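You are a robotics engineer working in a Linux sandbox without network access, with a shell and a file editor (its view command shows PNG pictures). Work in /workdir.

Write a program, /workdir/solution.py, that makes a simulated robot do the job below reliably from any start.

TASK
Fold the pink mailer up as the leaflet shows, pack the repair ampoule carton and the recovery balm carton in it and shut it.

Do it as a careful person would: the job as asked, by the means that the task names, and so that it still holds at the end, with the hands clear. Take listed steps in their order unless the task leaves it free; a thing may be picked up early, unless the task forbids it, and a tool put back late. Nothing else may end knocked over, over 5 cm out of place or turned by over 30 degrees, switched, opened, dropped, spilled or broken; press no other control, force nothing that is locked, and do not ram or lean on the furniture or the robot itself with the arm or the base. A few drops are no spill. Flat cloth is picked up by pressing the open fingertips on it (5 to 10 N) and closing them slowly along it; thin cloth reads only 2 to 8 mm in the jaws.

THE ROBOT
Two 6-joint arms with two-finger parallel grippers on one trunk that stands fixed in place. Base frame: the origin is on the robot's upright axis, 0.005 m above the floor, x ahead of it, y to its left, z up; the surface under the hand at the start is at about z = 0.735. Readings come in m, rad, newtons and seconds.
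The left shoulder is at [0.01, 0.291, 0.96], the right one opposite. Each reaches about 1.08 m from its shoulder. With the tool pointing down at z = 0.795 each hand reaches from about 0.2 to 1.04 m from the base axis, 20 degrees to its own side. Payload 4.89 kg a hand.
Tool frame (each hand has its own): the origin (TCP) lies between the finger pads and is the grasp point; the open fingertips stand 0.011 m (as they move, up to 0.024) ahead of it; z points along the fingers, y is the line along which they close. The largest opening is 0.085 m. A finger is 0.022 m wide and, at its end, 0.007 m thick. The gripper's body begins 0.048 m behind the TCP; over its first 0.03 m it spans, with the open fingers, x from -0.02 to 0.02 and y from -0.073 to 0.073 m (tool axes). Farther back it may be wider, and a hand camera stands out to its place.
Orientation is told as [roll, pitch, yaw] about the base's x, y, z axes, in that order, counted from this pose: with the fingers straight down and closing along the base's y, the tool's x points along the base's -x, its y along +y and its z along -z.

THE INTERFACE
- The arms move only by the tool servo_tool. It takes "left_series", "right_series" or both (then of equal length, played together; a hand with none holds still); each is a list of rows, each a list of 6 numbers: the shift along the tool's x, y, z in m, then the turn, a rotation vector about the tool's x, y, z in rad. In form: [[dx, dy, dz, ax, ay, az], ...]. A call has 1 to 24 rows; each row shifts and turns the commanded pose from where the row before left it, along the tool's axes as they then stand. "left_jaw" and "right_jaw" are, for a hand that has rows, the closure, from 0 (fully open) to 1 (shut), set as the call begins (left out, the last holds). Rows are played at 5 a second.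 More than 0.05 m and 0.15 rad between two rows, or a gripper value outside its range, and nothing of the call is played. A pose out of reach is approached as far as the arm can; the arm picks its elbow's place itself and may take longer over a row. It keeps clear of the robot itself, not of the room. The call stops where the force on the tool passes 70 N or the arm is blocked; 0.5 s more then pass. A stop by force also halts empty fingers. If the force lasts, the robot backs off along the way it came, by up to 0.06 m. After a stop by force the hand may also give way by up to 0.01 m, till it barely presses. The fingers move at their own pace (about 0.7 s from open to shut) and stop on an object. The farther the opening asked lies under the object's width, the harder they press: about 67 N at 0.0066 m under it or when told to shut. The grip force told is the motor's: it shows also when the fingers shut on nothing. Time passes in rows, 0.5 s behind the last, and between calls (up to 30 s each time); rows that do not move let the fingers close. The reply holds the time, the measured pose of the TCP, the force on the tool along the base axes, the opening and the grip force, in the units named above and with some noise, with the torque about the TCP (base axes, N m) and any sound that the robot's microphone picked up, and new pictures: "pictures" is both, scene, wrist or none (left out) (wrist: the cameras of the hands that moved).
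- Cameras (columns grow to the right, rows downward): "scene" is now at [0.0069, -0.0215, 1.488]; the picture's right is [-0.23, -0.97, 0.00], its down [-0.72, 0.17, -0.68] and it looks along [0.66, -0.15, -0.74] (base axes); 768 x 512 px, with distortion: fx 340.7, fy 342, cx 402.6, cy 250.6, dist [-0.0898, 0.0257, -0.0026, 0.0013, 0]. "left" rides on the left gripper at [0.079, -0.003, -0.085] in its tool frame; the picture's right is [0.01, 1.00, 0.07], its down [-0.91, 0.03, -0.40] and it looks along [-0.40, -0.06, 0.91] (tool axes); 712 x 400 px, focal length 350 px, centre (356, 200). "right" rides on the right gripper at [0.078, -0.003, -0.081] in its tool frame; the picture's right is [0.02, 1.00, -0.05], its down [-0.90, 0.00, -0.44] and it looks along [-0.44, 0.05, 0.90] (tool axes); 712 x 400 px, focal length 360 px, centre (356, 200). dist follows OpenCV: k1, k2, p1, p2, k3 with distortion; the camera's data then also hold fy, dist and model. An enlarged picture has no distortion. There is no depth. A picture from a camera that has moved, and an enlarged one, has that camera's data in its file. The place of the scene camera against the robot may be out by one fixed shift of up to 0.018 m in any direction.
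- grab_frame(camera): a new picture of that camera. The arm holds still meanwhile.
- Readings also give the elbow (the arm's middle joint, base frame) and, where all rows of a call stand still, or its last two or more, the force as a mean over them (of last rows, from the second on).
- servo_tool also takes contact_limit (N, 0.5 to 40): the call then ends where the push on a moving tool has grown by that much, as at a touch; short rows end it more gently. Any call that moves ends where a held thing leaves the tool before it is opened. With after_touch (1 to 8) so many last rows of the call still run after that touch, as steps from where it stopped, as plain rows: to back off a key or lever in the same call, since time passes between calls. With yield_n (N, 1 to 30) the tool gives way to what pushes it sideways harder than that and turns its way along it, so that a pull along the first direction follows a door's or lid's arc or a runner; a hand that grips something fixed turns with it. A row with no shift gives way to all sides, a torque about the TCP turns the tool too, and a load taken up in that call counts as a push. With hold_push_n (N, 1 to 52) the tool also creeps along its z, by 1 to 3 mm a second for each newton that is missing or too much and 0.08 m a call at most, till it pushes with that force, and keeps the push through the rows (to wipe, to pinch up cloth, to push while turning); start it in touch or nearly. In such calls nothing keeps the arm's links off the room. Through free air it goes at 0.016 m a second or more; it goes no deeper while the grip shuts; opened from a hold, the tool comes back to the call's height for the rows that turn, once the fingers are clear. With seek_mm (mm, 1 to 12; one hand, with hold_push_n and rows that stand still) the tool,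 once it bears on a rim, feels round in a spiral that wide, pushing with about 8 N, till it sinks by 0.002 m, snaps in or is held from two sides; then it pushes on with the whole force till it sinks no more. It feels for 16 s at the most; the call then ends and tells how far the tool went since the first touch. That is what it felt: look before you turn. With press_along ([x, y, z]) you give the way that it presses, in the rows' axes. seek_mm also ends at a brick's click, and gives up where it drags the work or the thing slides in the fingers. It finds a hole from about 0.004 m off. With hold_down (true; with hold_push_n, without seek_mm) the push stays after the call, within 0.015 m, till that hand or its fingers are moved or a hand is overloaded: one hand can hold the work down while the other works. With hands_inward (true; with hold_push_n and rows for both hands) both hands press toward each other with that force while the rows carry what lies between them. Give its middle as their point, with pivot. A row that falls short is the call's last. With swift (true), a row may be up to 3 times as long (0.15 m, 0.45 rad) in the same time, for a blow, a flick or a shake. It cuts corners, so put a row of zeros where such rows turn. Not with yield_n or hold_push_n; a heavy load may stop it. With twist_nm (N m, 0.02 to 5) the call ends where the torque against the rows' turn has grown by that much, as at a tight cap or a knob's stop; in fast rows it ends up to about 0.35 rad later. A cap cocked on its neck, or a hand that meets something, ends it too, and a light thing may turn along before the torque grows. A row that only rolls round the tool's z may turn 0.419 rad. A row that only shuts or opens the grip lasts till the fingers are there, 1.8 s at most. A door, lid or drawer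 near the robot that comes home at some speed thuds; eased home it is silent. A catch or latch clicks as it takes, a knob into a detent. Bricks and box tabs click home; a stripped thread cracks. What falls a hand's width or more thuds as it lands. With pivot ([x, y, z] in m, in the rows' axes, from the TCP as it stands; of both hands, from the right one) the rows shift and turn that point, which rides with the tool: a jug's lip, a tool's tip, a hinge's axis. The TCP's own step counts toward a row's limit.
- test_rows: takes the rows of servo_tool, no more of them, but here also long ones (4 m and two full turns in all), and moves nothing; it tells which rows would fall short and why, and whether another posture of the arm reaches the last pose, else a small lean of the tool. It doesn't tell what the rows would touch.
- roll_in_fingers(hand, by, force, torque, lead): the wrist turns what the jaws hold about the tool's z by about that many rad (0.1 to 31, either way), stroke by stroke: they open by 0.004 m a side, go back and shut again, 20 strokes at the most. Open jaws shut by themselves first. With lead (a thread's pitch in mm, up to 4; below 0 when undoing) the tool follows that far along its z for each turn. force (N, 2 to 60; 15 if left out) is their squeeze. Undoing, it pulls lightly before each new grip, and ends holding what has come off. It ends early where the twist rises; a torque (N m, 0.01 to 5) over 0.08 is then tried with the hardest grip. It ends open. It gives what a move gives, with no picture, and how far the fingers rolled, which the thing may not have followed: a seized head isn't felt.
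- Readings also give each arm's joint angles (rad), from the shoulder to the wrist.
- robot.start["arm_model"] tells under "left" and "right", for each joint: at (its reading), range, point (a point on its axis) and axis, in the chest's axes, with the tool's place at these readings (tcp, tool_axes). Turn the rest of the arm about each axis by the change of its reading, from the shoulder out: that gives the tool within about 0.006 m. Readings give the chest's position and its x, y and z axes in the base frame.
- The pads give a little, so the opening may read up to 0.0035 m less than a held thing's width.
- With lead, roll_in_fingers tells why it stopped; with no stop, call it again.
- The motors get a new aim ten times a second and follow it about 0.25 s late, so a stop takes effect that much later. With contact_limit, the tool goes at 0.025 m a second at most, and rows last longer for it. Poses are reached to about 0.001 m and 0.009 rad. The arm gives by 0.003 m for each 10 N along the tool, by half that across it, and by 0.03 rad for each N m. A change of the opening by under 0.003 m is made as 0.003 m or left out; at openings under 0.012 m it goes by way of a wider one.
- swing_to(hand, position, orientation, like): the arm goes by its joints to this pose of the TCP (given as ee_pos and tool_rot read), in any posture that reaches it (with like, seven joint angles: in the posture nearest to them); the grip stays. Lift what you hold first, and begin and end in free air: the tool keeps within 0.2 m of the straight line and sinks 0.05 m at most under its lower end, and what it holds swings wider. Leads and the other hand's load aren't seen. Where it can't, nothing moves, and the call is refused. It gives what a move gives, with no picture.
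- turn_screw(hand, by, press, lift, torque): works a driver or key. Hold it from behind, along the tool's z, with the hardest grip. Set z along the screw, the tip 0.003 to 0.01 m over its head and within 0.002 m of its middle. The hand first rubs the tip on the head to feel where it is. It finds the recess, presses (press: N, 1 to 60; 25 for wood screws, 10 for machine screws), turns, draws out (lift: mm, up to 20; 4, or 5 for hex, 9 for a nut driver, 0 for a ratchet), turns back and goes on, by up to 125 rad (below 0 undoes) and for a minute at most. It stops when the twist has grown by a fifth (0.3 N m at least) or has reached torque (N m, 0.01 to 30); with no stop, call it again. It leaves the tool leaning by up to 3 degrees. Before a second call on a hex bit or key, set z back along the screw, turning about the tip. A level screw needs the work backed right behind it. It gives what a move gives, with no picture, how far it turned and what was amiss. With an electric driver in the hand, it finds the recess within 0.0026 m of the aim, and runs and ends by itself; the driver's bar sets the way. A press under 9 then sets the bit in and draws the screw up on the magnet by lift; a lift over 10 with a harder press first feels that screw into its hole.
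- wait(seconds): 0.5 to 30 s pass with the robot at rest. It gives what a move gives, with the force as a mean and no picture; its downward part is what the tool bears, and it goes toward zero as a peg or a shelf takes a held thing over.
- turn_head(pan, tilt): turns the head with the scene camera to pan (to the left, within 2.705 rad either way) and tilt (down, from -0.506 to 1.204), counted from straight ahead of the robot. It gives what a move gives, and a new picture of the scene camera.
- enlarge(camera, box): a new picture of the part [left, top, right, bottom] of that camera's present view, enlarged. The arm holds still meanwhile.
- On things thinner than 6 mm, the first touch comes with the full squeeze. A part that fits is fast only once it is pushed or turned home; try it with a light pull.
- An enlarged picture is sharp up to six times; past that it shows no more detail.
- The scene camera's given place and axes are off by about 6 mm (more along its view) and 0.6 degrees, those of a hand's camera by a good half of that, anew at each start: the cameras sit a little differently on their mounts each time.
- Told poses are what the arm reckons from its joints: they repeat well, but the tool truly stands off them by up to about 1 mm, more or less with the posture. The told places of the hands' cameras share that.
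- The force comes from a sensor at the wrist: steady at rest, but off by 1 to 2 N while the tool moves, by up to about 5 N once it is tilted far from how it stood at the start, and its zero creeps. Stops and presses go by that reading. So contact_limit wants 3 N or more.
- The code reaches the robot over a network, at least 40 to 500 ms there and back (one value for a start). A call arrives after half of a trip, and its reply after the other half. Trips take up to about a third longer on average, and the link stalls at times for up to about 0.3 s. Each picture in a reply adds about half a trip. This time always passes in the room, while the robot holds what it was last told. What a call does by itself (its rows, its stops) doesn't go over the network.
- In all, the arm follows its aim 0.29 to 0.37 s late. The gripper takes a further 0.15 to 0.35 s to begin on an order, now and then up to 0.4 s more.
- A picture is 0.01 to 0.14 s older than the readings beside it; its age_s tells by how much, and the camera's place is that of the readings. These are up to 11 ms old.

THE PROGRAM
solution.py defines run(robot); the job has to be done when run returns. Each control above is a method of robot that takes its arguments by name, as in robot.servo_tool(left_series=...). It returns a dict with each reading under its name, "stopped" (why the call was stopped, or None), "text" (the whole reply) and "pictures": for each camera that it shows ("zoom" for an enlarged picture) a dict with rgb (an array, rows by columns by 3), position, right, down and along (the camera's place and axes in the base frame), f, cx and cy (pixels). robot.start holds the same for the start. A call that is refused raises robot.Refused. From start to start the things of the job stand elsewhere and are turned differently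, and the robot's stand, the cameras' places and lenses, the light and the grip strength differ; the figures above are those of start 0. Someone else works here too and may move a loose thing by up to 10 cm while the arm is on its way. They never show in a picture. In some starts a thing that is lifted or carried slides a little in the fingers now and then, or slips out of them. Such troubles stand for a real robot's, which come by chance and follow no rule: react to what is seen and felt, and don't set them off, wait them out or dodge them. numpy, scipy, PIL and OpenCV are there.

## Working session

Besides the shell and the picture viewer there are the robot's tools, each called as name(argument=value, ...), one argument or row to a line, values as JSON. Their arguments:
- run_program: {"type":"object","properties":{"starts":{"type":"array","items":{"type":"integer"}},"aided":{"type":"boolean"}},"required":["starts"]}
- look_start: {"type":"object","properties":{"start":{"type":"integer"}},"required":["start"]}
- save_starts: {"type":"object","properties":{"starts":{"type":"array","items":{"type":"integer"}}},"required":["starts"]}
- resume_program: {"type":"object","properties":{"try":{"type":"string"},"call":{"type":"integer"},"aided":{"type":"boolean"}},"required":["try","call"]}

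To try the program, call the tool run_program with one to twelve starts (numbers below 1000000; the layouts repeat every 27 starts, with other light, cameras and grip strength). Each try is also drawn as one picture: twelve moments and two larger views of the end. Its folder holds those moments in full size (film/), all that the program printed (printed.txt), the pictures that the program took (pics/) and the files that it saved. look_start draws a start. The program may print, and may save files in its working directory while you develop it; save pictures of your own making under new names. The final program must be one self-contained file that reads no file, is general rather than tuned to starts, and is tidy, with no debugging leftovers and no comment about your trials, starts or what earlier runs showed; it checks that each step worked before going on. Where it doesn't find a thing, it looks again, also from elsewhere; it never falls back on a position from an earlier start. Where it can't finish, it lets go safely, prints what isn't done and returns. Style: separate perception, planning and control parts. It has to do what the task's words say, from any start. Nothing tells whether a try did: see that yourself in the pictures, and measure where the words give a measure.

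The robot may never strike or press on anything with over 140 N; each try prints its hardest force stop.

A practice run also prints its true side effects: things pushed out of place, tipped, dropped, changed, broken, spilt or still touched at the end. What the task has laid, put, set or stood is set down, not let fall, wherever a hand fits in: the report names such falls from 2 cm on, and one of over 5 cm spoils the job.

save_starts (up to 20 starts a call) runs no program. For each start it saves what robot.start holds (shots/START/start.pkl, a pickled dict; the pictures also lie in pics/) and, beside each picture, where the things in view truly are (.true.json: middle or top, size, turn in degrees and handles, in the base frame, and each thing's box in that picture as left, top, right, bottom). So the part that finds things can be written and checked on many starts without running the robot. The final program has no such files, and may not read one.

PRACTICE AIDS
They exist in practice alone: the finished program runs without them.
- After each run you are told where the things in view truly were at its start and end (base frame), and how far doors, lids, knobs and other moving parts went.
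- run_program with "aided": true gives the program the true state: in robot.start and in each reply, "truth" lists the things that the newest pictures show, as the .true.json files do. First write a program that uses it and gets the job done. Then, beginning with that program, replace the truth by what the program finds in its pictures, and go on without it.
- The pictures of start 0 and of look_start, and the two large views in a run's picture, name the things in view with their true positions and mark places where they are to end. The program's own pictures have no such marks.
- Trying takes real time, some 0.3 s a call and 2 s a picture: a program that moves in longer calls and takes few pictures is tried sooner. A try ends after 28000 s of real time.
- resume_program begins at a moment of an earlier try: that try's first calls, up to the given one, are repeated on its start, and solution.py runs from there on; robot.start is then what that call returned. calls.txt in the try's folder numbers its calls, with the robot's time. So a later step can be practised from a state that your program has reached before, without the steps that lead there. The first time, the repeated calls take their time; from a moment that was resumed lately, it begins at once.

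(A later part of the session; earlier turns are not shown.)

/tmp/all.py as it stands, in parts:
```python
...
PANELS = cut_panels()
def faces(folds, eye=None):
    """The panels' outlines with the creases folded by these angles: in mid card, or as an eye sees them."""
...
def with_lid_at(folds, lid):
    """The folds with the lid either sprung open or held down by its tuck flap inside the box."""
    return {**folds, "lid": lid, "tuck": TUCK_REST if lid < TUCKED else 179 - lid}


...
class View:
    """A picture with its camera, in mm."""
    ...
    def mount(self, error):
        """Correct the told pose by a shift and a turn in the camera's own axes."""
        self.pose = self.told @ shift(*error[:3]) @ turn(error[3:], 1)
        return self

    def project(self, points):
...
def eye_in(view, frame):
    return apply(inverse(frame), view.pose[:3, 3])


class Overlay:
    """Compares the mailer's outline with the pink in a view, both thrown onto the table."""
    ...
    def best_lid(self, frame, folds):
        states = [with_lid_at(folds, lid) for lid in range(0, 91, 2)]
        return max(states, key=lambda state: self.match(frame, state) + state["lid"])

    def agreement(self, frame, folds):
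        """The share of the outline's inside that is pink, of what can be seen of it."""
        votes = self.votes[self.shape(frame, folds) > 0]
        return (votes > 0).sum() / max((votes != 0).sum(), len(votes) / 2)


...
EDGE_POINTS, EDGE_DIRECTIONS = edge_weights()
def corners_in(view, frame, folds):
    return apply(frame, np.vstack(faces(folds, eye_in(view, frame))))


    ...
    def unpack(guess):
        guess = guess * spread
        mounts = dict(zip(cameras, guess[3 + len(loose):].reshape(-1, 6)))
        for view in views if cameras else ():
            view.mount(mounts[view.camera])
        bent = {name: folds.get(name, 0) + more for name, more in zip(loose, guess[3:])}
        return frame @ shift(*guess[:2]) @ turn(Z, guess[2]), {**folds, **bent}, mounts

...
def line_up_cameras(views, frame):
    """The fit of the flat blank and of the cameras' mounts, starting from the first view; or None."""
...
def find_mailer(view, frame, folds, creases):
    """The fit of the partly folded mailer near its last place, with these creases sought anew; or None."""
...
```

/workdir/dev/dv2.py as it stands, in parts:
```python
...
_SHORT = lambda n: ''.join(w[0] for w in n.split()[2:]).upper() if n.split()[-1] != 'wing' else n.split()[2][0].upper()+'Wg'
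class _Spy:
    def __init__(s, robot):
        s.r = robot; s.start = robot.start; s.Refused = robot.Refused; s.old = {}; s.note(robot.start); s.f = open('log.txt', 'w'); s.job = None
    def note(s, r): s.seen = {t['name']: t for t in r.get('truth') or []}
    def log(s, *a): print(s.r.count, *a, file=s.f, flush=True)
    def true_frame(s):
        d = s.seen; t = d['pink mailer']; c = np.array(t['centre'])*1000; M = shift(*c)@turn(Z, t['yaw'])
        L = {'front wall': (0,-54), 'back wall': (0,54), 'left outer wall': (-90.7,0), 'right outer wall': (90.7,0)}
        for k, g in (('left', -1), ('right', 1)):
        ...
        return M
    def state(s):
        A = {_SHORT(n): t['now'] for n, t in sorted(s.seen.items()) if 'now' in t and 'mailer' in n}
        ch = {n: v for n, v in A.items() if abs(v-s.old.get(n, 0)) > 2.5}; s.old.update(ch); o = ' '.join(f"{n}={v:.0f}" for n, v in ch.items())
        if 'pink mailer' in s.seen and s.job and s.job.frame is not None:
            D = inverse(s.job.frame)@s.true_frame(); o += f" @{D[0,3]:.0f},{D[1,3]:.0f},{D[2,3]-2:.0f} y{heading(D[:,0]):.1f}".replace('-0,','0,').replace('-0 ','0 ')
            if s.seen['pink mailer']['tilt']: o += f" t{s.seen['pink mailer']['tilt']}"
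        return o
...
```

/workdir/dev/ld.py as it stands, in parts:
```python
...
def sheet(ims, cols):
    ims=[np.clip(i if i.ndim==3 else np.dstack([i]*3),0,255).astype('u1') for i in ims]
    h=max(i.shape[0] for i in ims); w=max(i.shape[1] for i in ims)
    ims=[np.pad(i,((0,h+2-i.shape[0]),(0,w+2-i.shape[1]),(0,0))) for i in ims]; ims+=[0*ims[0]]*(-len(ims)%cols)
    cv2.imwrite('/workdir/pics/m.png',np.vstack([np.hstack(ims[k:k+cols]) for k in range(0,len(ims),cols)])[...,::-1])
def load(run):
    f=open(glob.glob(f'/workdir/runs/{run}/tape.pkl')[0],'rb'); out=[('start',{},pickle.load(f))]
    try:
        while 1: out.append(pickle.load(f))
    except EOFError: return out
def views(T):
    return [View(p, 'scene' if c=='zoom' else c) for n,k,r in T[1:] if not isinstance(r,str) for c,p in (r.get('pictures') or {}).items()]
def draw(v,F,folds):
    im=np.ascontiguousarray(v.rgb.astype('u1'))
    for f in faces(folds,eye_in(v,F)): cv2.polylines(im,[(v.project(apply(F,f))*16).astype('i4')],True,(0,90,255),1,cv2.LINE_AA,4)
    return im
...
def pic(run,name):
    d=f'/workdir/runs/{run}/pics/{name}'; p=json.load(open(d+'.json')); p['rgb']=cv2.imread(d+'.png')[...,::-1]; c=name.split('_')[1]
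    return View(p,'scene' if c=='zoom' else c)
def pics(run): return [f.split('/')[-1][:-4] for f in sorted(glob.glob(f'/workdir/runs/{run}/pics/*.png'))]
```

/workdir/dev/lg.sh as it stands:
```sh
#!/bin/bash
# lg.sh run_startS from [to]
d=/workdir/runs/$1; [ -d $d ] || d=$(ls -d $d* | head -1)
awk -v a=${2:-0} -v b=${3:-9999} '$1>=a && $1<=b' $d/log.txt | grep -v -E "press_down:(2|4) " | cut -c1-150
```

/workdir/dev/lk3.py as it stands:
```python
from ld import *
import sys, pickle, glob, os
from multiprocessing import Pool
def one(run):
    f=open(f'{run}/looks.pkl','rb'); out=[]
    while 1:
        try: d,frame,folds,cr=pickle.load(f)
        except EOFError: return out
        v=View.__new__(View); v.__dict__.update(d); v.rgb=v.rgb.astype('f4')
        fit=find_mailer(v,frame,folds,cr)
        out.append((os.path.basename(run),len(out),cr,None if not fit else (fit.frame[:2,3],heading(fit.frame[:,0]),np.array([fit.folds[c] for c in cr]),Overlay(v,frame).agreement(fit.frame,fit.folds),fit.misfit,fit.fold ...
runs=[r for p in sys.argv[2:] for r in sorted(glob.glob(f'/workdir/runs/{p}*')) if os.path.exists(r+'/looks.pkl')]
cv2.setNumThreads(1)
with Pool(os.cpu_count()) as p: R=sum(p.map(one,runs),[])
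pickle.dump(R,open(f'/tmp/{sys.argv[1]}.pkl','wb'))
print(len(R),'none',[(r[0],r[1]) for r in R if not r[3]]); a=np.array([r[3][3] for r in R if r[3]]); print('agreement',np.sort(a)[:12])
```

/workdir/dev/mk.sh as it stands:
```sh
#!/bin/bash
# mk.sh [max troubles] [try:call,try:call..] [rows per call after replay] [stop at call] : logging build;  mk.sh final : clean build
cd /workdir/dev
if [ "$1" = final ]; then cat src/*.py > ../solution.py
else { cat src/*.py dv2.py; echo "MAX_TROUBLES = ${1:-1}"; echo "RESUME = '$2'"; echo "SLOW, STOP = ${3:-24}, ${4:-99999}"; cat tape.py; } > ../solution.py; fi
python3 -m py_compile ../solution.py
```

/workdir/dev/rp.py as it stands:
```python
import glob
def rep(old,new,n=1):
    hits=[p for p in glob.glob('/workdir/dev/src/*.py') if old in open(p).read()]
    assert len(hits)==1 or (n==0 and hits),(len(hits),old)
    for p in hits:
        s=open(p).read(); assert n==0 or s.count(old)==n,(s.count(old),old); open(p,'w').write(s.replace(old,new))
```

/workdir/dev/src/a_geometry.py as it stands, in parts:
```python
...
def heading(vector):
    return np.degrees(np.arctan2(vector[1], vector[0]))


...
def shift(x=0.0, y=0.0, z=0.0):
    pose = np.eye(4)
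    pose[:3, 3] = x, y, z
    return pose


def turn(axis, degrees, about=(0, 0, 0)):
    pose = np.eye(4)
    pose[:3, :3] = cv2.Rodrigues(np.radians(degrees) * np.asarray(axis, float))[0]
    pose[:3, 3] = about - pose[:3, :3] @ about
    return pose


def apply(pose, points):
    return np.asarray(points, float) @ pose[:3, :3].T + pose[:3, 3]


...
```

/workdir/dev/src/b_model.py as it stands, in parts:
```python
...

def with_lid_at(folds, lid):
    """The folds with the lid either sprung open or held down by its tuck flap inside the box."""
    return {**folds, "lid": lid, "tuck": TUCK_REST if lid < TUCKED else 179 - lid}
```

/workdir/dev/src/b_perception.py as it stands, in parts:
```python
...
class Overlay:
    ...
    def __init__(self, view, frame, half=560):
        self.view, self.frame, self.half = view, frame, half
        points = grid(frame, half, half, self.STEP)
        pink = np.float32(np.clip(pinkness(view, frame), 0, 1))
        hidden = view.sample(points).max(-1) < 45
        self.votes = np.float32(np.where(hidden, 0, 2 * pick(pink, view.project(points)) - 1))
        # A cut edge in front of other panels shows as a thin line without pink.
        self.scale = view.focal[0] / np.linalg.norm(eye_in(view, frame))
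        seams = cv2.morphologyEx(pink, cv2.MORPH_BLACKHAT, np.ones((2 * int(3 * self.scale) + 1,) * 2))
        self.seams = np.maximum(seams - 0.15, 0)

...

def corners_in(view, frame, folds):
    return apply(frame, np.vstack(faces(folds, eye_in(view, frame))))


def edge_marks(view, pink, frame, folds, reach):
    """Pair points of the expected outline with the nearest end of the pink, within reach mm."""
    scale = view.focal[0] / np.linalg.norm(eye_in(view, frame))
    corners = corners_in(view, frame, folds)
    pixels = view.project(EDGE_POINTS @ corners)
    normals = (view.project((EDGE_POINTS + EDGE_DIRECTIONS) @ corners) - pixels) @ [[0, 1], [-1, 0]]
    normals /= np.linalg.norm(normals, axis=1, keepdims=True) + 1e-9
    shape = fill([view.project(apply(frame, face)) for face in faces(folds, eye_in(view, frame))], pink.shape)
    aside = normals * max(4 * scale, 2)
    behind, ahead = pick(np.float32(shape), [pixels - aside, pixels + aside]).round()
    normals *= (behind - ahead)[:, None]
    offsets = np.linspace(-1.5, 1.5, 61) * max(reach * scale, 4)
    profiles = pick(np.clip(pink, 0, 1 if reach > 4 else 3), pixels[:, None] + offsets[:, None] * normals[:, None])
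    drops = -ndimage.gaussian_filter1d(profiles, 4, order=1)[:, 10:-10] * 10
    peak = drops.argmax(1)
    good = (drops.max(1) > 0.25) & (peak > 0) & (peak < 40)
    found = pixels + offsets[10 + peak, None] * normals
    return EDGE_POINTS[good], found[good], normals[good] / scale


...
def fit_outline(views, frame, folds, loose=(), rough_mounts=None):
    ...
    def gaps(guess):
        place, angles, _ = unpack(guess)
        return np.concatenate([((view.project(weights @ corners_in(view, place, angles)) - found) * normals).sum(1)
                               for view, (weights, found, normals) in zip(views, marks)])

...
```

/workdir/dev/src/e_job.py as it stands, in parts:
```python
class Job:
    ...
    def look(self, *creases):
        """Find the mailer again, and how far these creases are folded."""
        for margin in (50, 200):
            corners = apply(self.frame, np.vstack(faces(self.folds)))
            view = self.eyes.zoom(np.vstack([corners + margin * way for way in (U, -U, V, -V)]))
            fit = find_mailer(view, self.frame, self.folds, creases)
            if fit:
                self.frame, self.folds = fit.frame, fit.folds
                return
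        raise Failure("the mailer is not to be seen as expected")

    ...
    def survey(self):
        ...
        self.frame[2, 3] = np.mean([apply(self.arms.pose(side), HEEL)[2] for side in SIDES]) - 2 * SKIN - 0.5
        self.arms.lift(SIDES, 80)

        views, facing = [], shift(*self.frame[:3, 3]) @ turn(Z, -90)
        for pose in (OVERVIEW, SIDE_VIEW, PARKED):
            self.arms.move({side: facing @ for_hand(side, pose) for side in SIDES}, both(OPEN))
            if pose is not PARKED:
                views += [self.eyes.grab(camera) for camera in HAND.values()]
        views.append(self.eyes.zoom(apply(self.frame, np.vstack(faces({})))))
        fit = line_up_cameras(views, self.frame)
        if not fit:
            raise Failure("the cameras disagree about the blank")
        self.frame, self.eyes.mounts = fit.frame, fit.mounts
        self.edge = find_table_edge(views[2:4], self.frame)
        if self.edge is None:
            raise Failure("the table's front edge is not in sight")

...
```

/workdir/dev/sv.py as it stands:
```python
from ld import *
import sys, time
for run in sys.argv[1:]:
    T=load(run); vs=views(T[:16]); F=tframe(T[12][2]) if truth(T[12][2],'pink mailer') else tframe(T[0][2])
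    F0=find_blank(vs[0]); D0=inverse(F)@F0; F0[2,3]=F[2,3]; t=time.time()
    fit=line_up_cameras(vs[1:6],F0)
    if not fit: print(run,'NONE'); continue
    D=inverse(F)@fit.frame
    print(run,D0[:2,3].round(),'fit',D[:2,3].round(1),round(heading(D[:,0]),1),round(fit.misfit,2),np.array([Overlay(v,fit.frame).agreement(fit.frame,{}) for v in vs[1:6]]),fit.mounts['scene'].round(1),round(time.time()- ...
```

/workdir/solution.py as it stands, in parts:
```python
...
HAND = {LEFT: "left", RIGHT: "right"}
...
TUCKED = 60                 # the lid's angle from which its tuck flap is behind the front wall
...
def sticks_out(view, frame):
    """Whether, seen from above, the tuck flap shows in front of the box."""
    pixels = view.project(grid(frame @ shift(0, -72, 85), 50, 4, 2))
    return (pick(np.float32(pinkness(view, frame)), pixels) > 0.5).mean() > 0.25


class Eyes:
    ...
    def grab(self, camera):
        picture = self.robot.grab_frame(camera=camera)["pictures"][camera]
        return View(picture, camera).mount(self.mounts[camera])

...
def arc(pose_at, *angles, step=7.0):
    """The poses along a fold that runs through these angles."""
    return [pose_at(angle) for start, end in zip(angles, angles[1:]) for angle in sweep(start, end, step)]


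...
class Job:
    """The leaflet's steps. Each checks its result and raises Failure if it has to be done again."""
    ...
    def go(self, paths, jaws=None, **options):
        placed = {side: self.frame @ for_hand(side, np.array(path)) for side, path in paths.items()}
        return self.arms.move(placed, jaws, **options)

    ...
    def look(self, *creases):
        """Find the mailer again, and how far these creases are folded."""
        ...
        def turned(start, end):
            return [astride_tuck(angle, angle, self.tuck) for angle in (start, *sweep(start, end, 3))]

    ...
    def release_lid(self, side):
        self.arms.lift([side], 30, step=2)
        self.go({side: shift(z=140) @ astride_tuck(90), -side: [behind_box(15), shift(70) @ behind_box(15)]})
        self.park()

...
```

```bash
cd /workdir/dev; cat > t15.py <<'E'
from ld import *
r='069_start15'
vs=[pic(r,n) for n in pics(r)[4:9]]
fit=line_up_cameras(vs,shift(762,89,731.3)@turn(Z,-64)); M=fit.mounts
folds={k:89 for k in PANELS if k not in('floor',)}; folds.update({'left wing':95,'right wing':95}); folds=with_lid_at(folds,90)
F=shift(690,18,731.3)@turn(Z,-87); ims=[]
for z,s in (('331_zoom','334_left'),('350_zoom','352_right'),('356_zoom','358_right')):
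    v=pic(r,z).mount(M['scene']); f=find_mailer(v,F,folds,('front','back')); F=f.frame
    w=pic(r,s); w.mount(M[w.camera]); o=Overlay(w,F); g=o.best_lid(F,f.folds)
    print(F[:3,3],heading(F[:,0]),{k:round(f.folds[k]) for k in ('front','back','lid','tuck','left wing','right wing')},g['lid'],o.agreement(F,g))
    ims+=[cv2.resize(draw(v,F,f.folds),(480,320)),cv2.resize(draw(w,F,g),(570,320))]
    folds=with_lid_at(g,90) if z=='331_zoom' else g
sheet(ims[:4],2)
E
python3 t15.py
```

```text
[682.04  14.5  731.3 ] -89.73002558015779 {'front': 96, 'back': 88, 'lid': 36, 'tuck': 56, 'left wing': 94, 'right wing': 94} 40 0.9227731461167179
[674.71  11.41 731.3 ] -93.72369648943831 {'front': 51, 'back': 89, 'lid': 38, 'tuck': 56, 'left wing': 83, 'right wing': 95} 44 0.741906064751482
[671.65  11.45 731.3 ] -93.74703062516235 {'front': 51, 'back': 87, 'lid': 39, 'tuck': 56, 'left wing': 82, 'right wing': 97} 46 0.7079705291359678
```

View /workdir/pics/m.png

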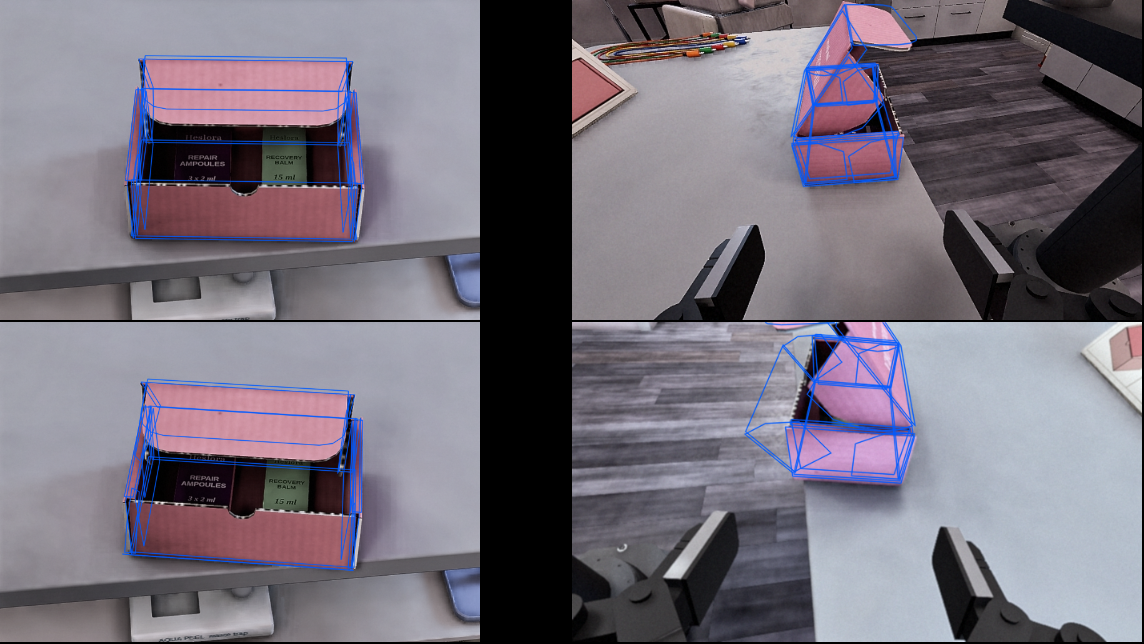

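```bash
cd /workdir/dev; python3 - <<'E'
from rp import rep
rep('''        reached = 66 if self.go({side: turned(45, 66)}, contact_limit=8) else 52
        self.go({side: arc(partial(astride_tuck, reached), reached, 0, step=5)})
        if sticks_out(self.eyes.grab(HAND[side]), self.frame) or reached < TUCKED:
            self.tuck += 4
            self.release_lid(side)
''','''        reached = 66 if self.go({side: turned(45, TUCK_LED)}, contact_limit=8) else 52
        self.go({side: arc(partial(astride_tuck, reached), reached - 6, 0, step=5)})
        if sticks_out(self.eyes.grab(HAND[side]), self.frame) or reached < TUCKED:
            self.tuck += 4
            self.go({side: arc(astride_tuck, reached, 30, step=3)})
            self.release_lid(side)
''')
rep('''keeps the lid shut
''','''keeps the lid shut
TUCK_LED = 62.0             # the lid's angle up to which the finger on the tuck flap clears the front wall
''')
rep('''    def expect(self, crease, least):''','''    def look_after_trouble(self):
        """Walls that are not locked yet may have sprung back."""
        self.look(*(() if self.locked else ("front", "back")))

    def expect(self, crease, least):''')
rep('''job.look("front", "back")''','''job.look_after_trouble()''')
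E
./mk.sh 4 068_start35:275; cat >> ../solution.py <<'E'
_i3 = Job.__init__
def _i4(self, r): _i3(self, r); self.tuck = 100
Job.__init__ = _i4
_l3 = Job.release_lid
def _l4(self, s): _l3(self, s); self.tuck = max(self.tuck, 120)
Job.release_lid = _l4
E
```

```text
(no output)
```

resume_program(
  try="068_start35",
  call=275,
  aided=true,
)

```text
start 35: the program ran to its end; ended at 711 s after 37 calls; force stops 0; side effects: none; picture: runs/072_start35/film.png
truly, at the start (base frame, m): pink mailer middle [0.702, -0.077, 0.74], turned -111.0 degrees; repair ampoule carton middle [0.835, 0.183, 0.748], turned -113.0 degrees; pink mailer inside top [0.706, -0.079, 0.742], turned -111.0 degrees; recovery balm carton middle [0.66, -0.506, 0.748], turned -105.0 degrees; pink mailer right inner wall middle [0.632, -0.256, 0.74], turned to 0.0 degrees (shut 90.0, open 0.0); pink mailer right wall top middle [0.644, -0.224, 0.74], turned to 0.0 degrees (shut 90.0, open 0.0); pink mailer right outer wall middle [0.657, -0.191, 0.74], turned to -0.0 degrees (shut 90.0, open 0.0); pink mailer right front ear middle [0.583, -0.15, 0.74], turned to -0.0 degrees (shut 90.0, open 0.0); pink mailer left front ear middle [0.664, 0.057, 0.74], turned to -0.0 degrees (shut 90.0, open 0.0); pink mailer right back ear middle [0.74, -0.212, 0.74], turned to 0.0 degrees (shut 90.0, open 0.0); pink mailer left inner wall middle [0.772, 0.101, 0.74], turned to 0.0 degrees (shut 90.0, open 0.0); pink mailer left wall top middle [0.76, 0.069, 0.74], turned to 0.0 degrees (shut 90.0, open 0.0); pink mailer left outer wall middle [0.747, 0.037, 0.74], turned to -0.0 degrees (shut 90.0, open 0.0); pink mailer right lid wing middle [0.822, -0.235, 0.74], turned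 to 0.0 degrees (shut 90.0, open 0.0); pink mailer front wall middle [0.623, -0.046, 0.74], turned to 0.0 degrees (shut 90.0, open 0.0); blue plug middle [0.704, -0.658, 0.745], turned 73.0 degrees
truly, at the end (base frame, m): pink mailer middle [0.647, -0.061, 0.74], turned -97.0 degrees; repair ampoule carton middle [0.659, -0.027, 0.751], turned -97.0 degrees; pink mailer inside top [0.651, -0.061, 0.742], turned -97.0 degrees; pink mailer left wall top middle [0.658, 0.026, 0.803], turned to 93.8 degrees (shut 90.0, open 0.0); pink mailer right wall top middle [0.636, -0.148, 0.803], turned to 88.7 degrees (shut 90.0, open 0.0); pink mailer left outer wall middle [0.659, 0.029, 0.772], turned to 89.6 degrees (shut 90.0, open 0.0); pink mailer left front ear middle [0.628, 0.03, 0.77], turned to 89.5 degrees (shut 90.0, open 0.0); pink mailer right front ear middle [0.606, -0.144, 0.77], turned to 89.5 degrees (shut 90.0, open 0.0); pink mailer right outer wall middle [0.636, -0.151, 0.772], turned to 89.6 degrees (shut 90.0, open 0.0); pink mailer left inner wall middle [0.658, 0.022, 0.772], turned to 85.5 degrees (shut 90.0, open 0.0); pink mailer left lid wing middle [0.658, 0.016, 0.778], turned to 95.3 degrees (shut 90.0, open 0.0); pink mailer right inner wall middle [0.637, -0.144, 0.772], turned to 90.6 degrees (shut 90.0, open 0.0); pink mailer left back ear middle [0.688, 0.022, 0.77], turned to 89.5 degrees (shut 90.0, open 0.0); pink mailer right lid wing middle [0.639, -0.138, 0.778], turned to 94.3 degrees (shut 90.0, open 0.0); pink mailer lid middle [0.648, -0.061, 0.801], turned to 91.5 degrees (shut 90.0, open 0.0); pink mailer front wall middle [0.593, -0.054, 0.771], turned to 89.3 degrees (shut 90.0, open 0.0)
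truly, parts that move: pink mailer right inner wall turns from 90 (shut) to 0 (open) degrees: 0 at the start, 0 to 110.7 on the way, 90.6 at the end; pink mailer right wall top turns from 90 (shut) to 0 (open) degrees: 0 at the start, 0 to 99.6 on the way, 88.7 at the end; pink mailer right outer wall turns from 90 (shut) to 0 (open) degrees: -0 at the start, -0.2 to 91.6 on the way, 89.6 at the end; pink mailer right front ear turns from 90 (shut) to 0 (open) degrees: -0 at the start, -0 to 141.8 on the way, 89.5 at the end; pink mailer left front ear turns from 90 (shut) to 0 (open) degrees: -0 at the start, -0 to 146.6 on the way, 89.5 at the end; pink mailer right back ear turns from 90 (shut) to 0 (open) degrees: 0 at the start, 0 to 140.5 on the way, 89.5 at the end; pink mailer left inner wall turns from 90 (shut) to 0 (open) degrees: 0 at the start, 0 to 98.7 on the way, 85.5 at the end; pink mailer left wall top turns from 90 (shut) to 0 (open) degrees: 0 at the start, 0 to 99.3 on the way, 93.8 at the end
Trouble trying to shut the lid: the tuck flap did not pass the front wall
at call 285
Trouble trying to shut the lid: the mailer is not to be seen as expected
at call 289
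The mailer is folded, packed and shut.
```

```bash
cd /workdir/dev; ./lg.sh 072_start35 275 330 | grep -v -E "park|look_at"
```

```text
275 press_lid:8 l-1,-1,0 w0  @0,0,0 y0.3 
276 lead_tuck_in:5 r-1,0,4 w50 L=4 TF=94 @0,0,0 y0.4 
277 lead_tuck_in:6 r0,1,5 w34 TF=99 @0,0,0 y0.5 
278 lead_tuck_in:7 r0,0,5 w34 L=44 @0,1,0 y0.1 
279 lead_tuck_in:8 r-1,-1,4 w34 L=62 @-1,2,0 y1.2 
280 lead_tuck_in:9 r0,0,3 w34 L=65 TF=58 @-1,1,0 y2.2 
282 lead_tuck_in:12 r0,-2,2 w35 L=37 TF=77 @0,2,2 y3.2 t2 
283 release_lid:1 r-1,1,2 w34 L=33 TF=58 @0,2,0 y3.2 
284 release_lid:2 l0,-1,0 w0 r-1,1,1 w34  @0,2,0 y3.2 
285 TROUBLE the tuck flap did not pass the front wall
286 withdraw:9 l0,0,0 w16 r-1,0,1 w50  @0,3,0 y3.2 
289 LOOK lid:90 tuck:89  @0,3,0 y3.2
289 TROUBLE the mailer is not to be seen as expected
290 withdraw:9 l0,0,0 w32 r-1,0,1 w66  @0,3,0 y3.2 
292 LOOK lid:35 tuck:54  @0,-1,0 y1.1
295 LOOK LID 36 true None
296 press_lid:5 l-1,-1,0 w0 r-1,1,2 w50  @0,-2,0 y1.1 
297 press_lid:8 l0,-1,0 w0  @0,-2,0 y1.1 
298 lead_tuck_in:5 r1,-2,4 w51 L=40 TF=114 @1,2,1 y2.2 t1 
299 lead_tuck_in:6 r-1,-1,4 w34 TF=117 @1,2,1 y2.5 t1 
300 lead_tuck_in:7 r0,0,4 w34 L=49 @1,2,0 y2.4 
301 lead_tuck_in:8 r0,-2,4 w34 L=66 @0,3,0 y2.7 
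302 lead_tuck_in:9 r0,-1,3 w34 TF=105 @-2,0,0 y3.3 
304 press_lid:11 r0,0,2 w34  @-2,0,0 y3.3 
305 press_lid:12 r0,0,4 w34 L=92 TF=88 @-3,0,0 y3.1 !STOP row 12 (right hand): the force on the tool changed by as mu
306 release_lid:1 r0,1,1 w34  @-2,-1,0 y2.7 
307 release_lid:2 l-1,-1,0 w0 r0,1,2 w34  @-2,-1,0 y2.7 
309 LOOK lid:91 tuck:89  @0,-1,0 y0.1
312 LOOK LID 90 true None
```

```bash
cd /workdir/dev; cat > t35.py <<'E'
from ld import *
import pickle,sys
f=open(f'/workdir/runs/{sys.argv[1]}/looks.pkl','rb'); L=[]
while 1:
    try: L.append(pickle.load(f))
    except EOFError: break
_fo=fit_outline
import ld
ims=[]
def fo(views,frame,folds,loose):
    r=_fo(views,frame,folds,loose); o=Overlay(views[0],frame)
    print('  seed',frame[:2,3],round(heading(frame[:,0])),folds.get('lid'),'fit',r.frame[:2,3],round(heading(r.frame[:,0]),1),{k:round(r.folds[k]) for k in loose},'misfit %.2f agr %.2f'%(r.misfit,o.agreement(r.frame,r.folds)))
    ims.append(cv2.resize(draw(views[0],r.frame,r.folds),(480,320))); return r
ld.fit_outline=fo
for i in range(int(sys.argv[2]),len(L)):
    d,frame,folds,cr=L[i]
    v=View.__new__(View); v.__dict__.update(d); v.rgb=v.rgb.astype('f4')
    print(i,frame[:2,3],round(heading(frame[:,0]),1),end=''); find_mailer(v,frame,folds,cr)
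sheet(ims,3)
E
python3 t35.py 072_start35 15
```

```text
15 [644.78 -62.07] -102.2  seed [640.87 -61.22] -100 1.0013240288208158 fit [644.51 -62.01] -102.2 {'left wing': 96, 'lid': 1, 'right wing': 85, 'tuck': 51} misfit 0.98 agr 0.82
16 [644.51 -62.01] -102.2  seed [648.42 -62.86] -100 35 fit [648.19 -63.01] -100.1 {'left wing': 96, 'lid': 35, 'right wing': 85, 'tuck': 54} misfit 1.60 agr 0.85
17 [644.51 -62.01] -102.2  seed [648.42 -62.86] -100 35 fit [648.22 -62.98] -100.1 {'left wing': 96, 'lid': 35, 'right wing': 85, 'tuck': 54} misfit 1.67 agr 0.85
18 [644.51 -62.01] -102.2  seed [648.42 -62.86] -100 35 fit [648.17 -63.  ] -100.1 {'left wing': 96, 'lid': 35, 'right wing': 85, 'tuck': 54} misfit 1.40 agr 0.85
19 [648.17 -63.  ] -100.1  seed [644.23 -62.3 ] -96 90 fit [648.1  -61.33] -97.1 {'left wing': 96, 'lid': 91, 'right wing': 85, 'tuck': 89} misfit 1.17 agr 0.93
```

View /workdir/pics/m.png

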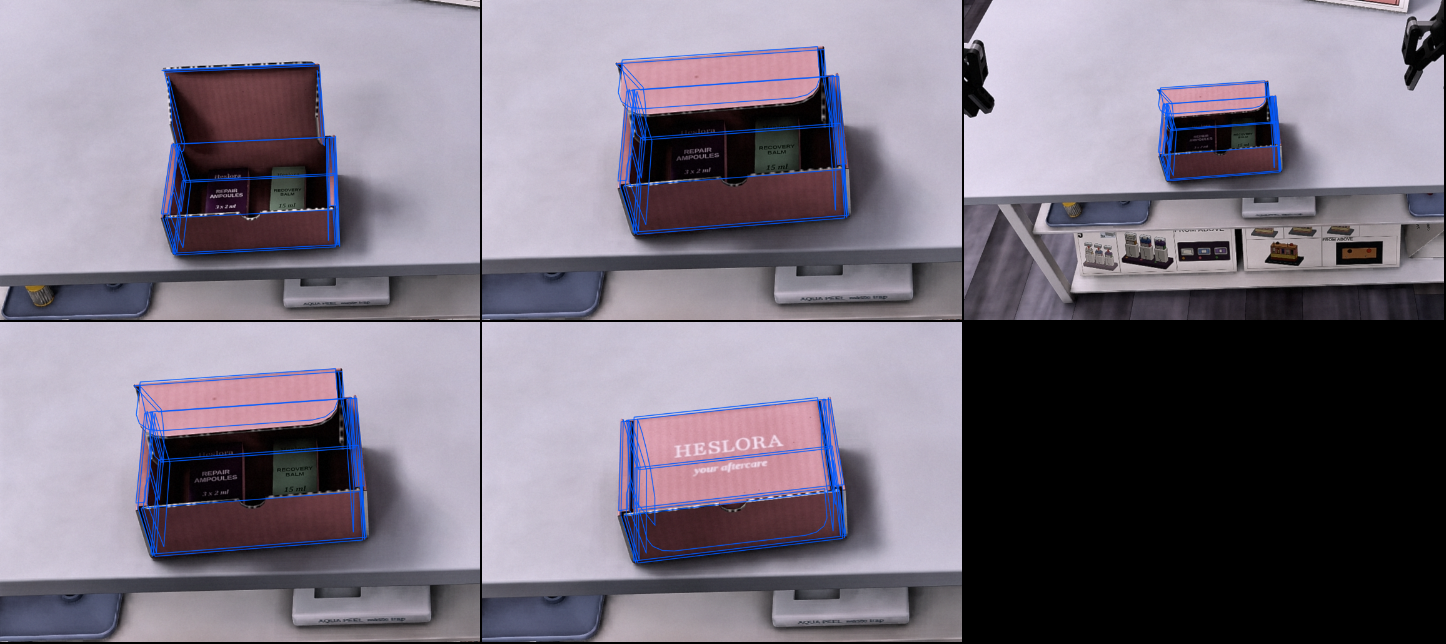

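```bash
cd /workdir/dev; cat > lkt.py <<'E'
# truth for recorded looks -> /tmp/lt_RUN.pkl
from ld import *
import sys,os,types
src=open('dv2.py').read(); exec(src[src.index('class _Spy'):src.index('    def state')])
for run in [r for p in sys.argv[1:] for r in sorted(glob.glob(f'/workdir/runs/{p}*')) if os.path.exists(r+'/looks.pkl')]:
    b=os.path.basename(run)
    if os.path.exists(f'/tmp/lt_{b}.pkl'): continue
    D={np.asarray(r['pictures']['zoom']['rgb'],'u1')[::16,::16].tobytes():r for n,k,r in load(b) if n=='enlarge'}
    f=open(run+'/looks.pkl','rb'); out=[]
    while 1:
        try: d,*_=pickle.load(f)
        except EOFError: break
        seen={t['name']:t for t in D[d['rgb'][::16,::16].tobytes()]['truth']}
        out.append((_Spy.true_frame(types.SimpleNamespace(seen=seen)),{n[12:].replace(' lid','').replace(' wall','').replace(' flap',''):t['now'] for n,t in seen.items() if 'now' in t}))
    pickle.dump(out,open(f'/tmp/lt_{b}.pkl','wb'))
E
cat > lke.py <<'E'
import pickle,sys,numpy as np
np.set_printoptions(suppress=True,precision=2,linewidth=200)
for n in sys.argv[1:]:
    E=[];bad=[];M=[]
    for run,i,cr,r in pickle.load(open(f'/tmp/{n}.pkl','rb')):
        if not r: continue
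        F,A=pickle.load(open(f'/tmp/lt_{run}.pkl','rb'))[i]
        e=np.r_[r[0]-F[:2,3],r[1]-np.degrees(np.arctan2(F[1,0],F[0,0]))]; E.append(e); M.append(r[4])
        off=[(c,round(x),round(A[c])) for c,x in zip(cr,r[2]) if c in A and abs(A[c]-x)>14]
        if np.abs(e*[1,1,2]).max()>2.6 or off: bad.append(f'{run[:3]}_{run[9:]}#{i} {e.round(1)} {off}')
    E=np.array(E); print(n,len(E),'mean',E.mean(0),'sd',E.std(0),'misfit',np.sort(M)[-5:]); print('\n'.join(bad))
E
python3 lkt.py 064 067 068 072; OMP_NUM_THREADS=1 python3 lk3.py a 064 067 068 072 | cut -c1-100
python3 - <<'E'
from rp import rep
rep('''def corners_in(view, frame, folds):
    return apply(frame, np.vstack(faces(folds, eye_in(view, frame))))


''','')
rep('''def with_lid_at(''','''def corners_at(frame, folds, eye=None):
    return apply(frame, np.vstack(faces(folds, eye)))


def with_lid_at(''')
rep('''    scale = view.focal[0] / np.linalg.norm(eye_in(view, frame))
    corners = corners_in(view, frame, folds)
''','''    eye = eye_in(view, frame)
    scale = view.focal[0] / np.linalg.norm(eye)
    corners = corners_at(frame, folds, eye)
''')
rep('''for face in faces(folds, eye_in(view, frame))], pink.shape)''','''for face in faces(folds, eye)], pink.shape)''')
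rep('''    found = pixels + offsets[10 + peak, None] * normals
''','''    found = view.project(EDGE_POINTS @ corners_at(frame, folds)) + offsets[10 + peak, None] * normals
''')
rep('''        place, angles, _ = unpack(guess)
        return np.concatenate([((view.project(weights @ corners_in(view, place, angles)) - found) * normals).sum(1)''','''        corners = corners_at(*unpack(guess)[:2])
        return np.concatenate([((view.project(weights @ corners) - found) * normals).sum(1)''')
rep('apply(self.frame, np.vstack(faces(self.folds)))','corners_at(self.frame, self.folds)',2)
rep('apply(self.frame, np.vstack(faces({})))','corners_at(self.frame, {})')
E
OMP_NUM_THREADS=1 python3 lk3.py b 064 067 068 072 | cut -c1-100; python3 lke.py a b
```

```text
381 none [('067_start35', 14), ('067_start35', 15), ('067_start35', 16), ('067_start35', 17), ('067_
agreement [0.78 0.8  0.81 0.82 0.82 0.82 0.83 0.83 0.84 0.84 0.84 0.84]
381 none [('067_start35', 14), ('067_start35', 15), ('067_start35', 16), ('067_start35', 17), ('067_
agreement [0.78 0.8  0.81 0.82 0.82 0.82 0.83 0.83 0.83 0.83 0.84 0.84]
a 370 mean [ 1.15 -0.17  0.01] sd [6.47 1.23 0.44] misfit [1.3  1.31 1.37 1.4  1.48]
064_27#2 [-4.4 -0.2  0.2] []
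064_27#16 [-0.6 -1.2  1.4] []
064_29#0 [41.5 -7.  -1.3] []
064_29#1 [41.4 -6.6 -1.3] []
064_29#2 [41.5 -6.4 -1.3] []
064_29#3 [41.8 -6.3 -1.3] []
064_29#4 [42.3 -6.3 -1.3] []
064_29#5 [42.5 -6.5 -1.3] []
064_29#6 [41.8 -6.5 -1.3] []
064_29#7 [41.7 -6.6 -1.3] []
064_29#8 [42.1 -6.5 -1.3] []
064_31#5 [ 0.7  1.3 -0.4] [('left front ear', 99, 83)]
067_29#4 [ 0.5  0.2 -0.1] [('right front ear', 96, 80)]
067_34#4 [0.1 0.2 0.5] [('right front ear', 96, 80)]
067_34#14 [-3.1 -0.6  0.6] []
067_35#4 [ 0.2 -0.4 -0.1] [('right front ear', 93, 78)]
067_36#4 [-0.2  0.2  0.3] [('right front ear', 96, 82)]
067_38#4 [-0.5 -0.4  0. ] [('right front ear', 96, 82)]
067_57#5 [ 0.7 -0.4  0.3] [('left front ear', 96, 80)]
068_38#16 [-1.3 -0.6 -1.7] []
068_55#8 [-1.3  3.2 -0.6] []
068_55#16 [-0.9  1.7  1.3] []
068_57#5 [ 0.5 -0.5  0.3] [('left front ear', 96, 80)]
068_57#16 [-0.8 -0.2  1.8] []
b 372 mean [ 1.15 -0.18  0.01] sd [6.46 1.23 0.44] misfit [1.32 1.34 1.38 1.42 1.48]
064_27#2 [-4.4 -0.2  0.2] []
064_27#16 [-0.5 -1.2  1.4] []
064_28#16 [-0.2  0.9  1.7] []
064_29#0 [41.5 -7.  -1.3] []
064_29#1 [41.4 -6.6 -1.3] []
064_29#2 [41.5 -6.4 -1.3] []
064_29#3 [41.8 -6.3 -1.3] []
064_29#4 [42.3 -6.3 -1.3] []
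064_29#5 [42.5 -6.5 -1.3] []
064_29#6 [41.8 -6.5 -1.3] []
064_29#7 [41.8 -6.6 -1.3] []
064_29#8 [42.1 -6.5 -1.3] []
064_31#5 [ 0.7  1.3 -0.4] [('left front ear', 99, 83)]
067_29#4 [ 0.5  0.2 -0.1] [('right front ear', 96, 80)]
067_33#2 [-2.6 -0.2  0.1] []
067_34#4 [0.1 0.3 0.5] [('right front ear', 96, 80)]
067_34#14 [-3.1 -0.5  0.6] []
067_35#4 [ 0.2 -0.4 -0.1] [('right front ear', 93, 78)]
067_36#4 [-0.2  0.2  0.3] [('right front ear', 96, 82)]
067_38#4 [-0.5 -0.4  0. ] [('right front ear', 96, 82)]
067_57#5 [ 0.7 -0.4  0.3] [('left front ear', 96, 80)]
068_38#16 [-1.3 -0.6 -1.7] []
068_55#8 [-1.   3.1 -0.5] []
068_55#16 [-1.   1.7  1.5] []
068_57#5 [ 0.5 -0.5  0.3] [('left front ear', 96, 80)]
068_57#16 [-0.8 -0.2  1.8] []
```

```bash
cd /workdir/dev; python3 sv.py 068_start35 068_start57 068_start64 2>&1 | tail -4 | cut -c1-160; ./mk.sh 4; cp -r src old/src_073
```

```text
068_start35 [-7.  5.] fit [ 0.6 -0.1] -0.5 0.35 [0.97 0.98 0.97 0.96 0.97] [3.  8.  2.4 0.2 0.2 0.3] 1.1
068_start57 [13. 34.] fit [ 0.3 -0.5] 0.6 0.36 [0.97 0.98 0.97 0.99 0.98] [ 0.7 11.4 -3.6 -0.5  0.2 -0.2] 1.1
068_start64 [-1. 21.] fit [0.6 0.7] 0.4 0.29 [0.97 0.97 0.96 0.96 0.97] [ 8.8  7.1 -5.9 -0.6 -0.2 -0.1] 1.0
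```

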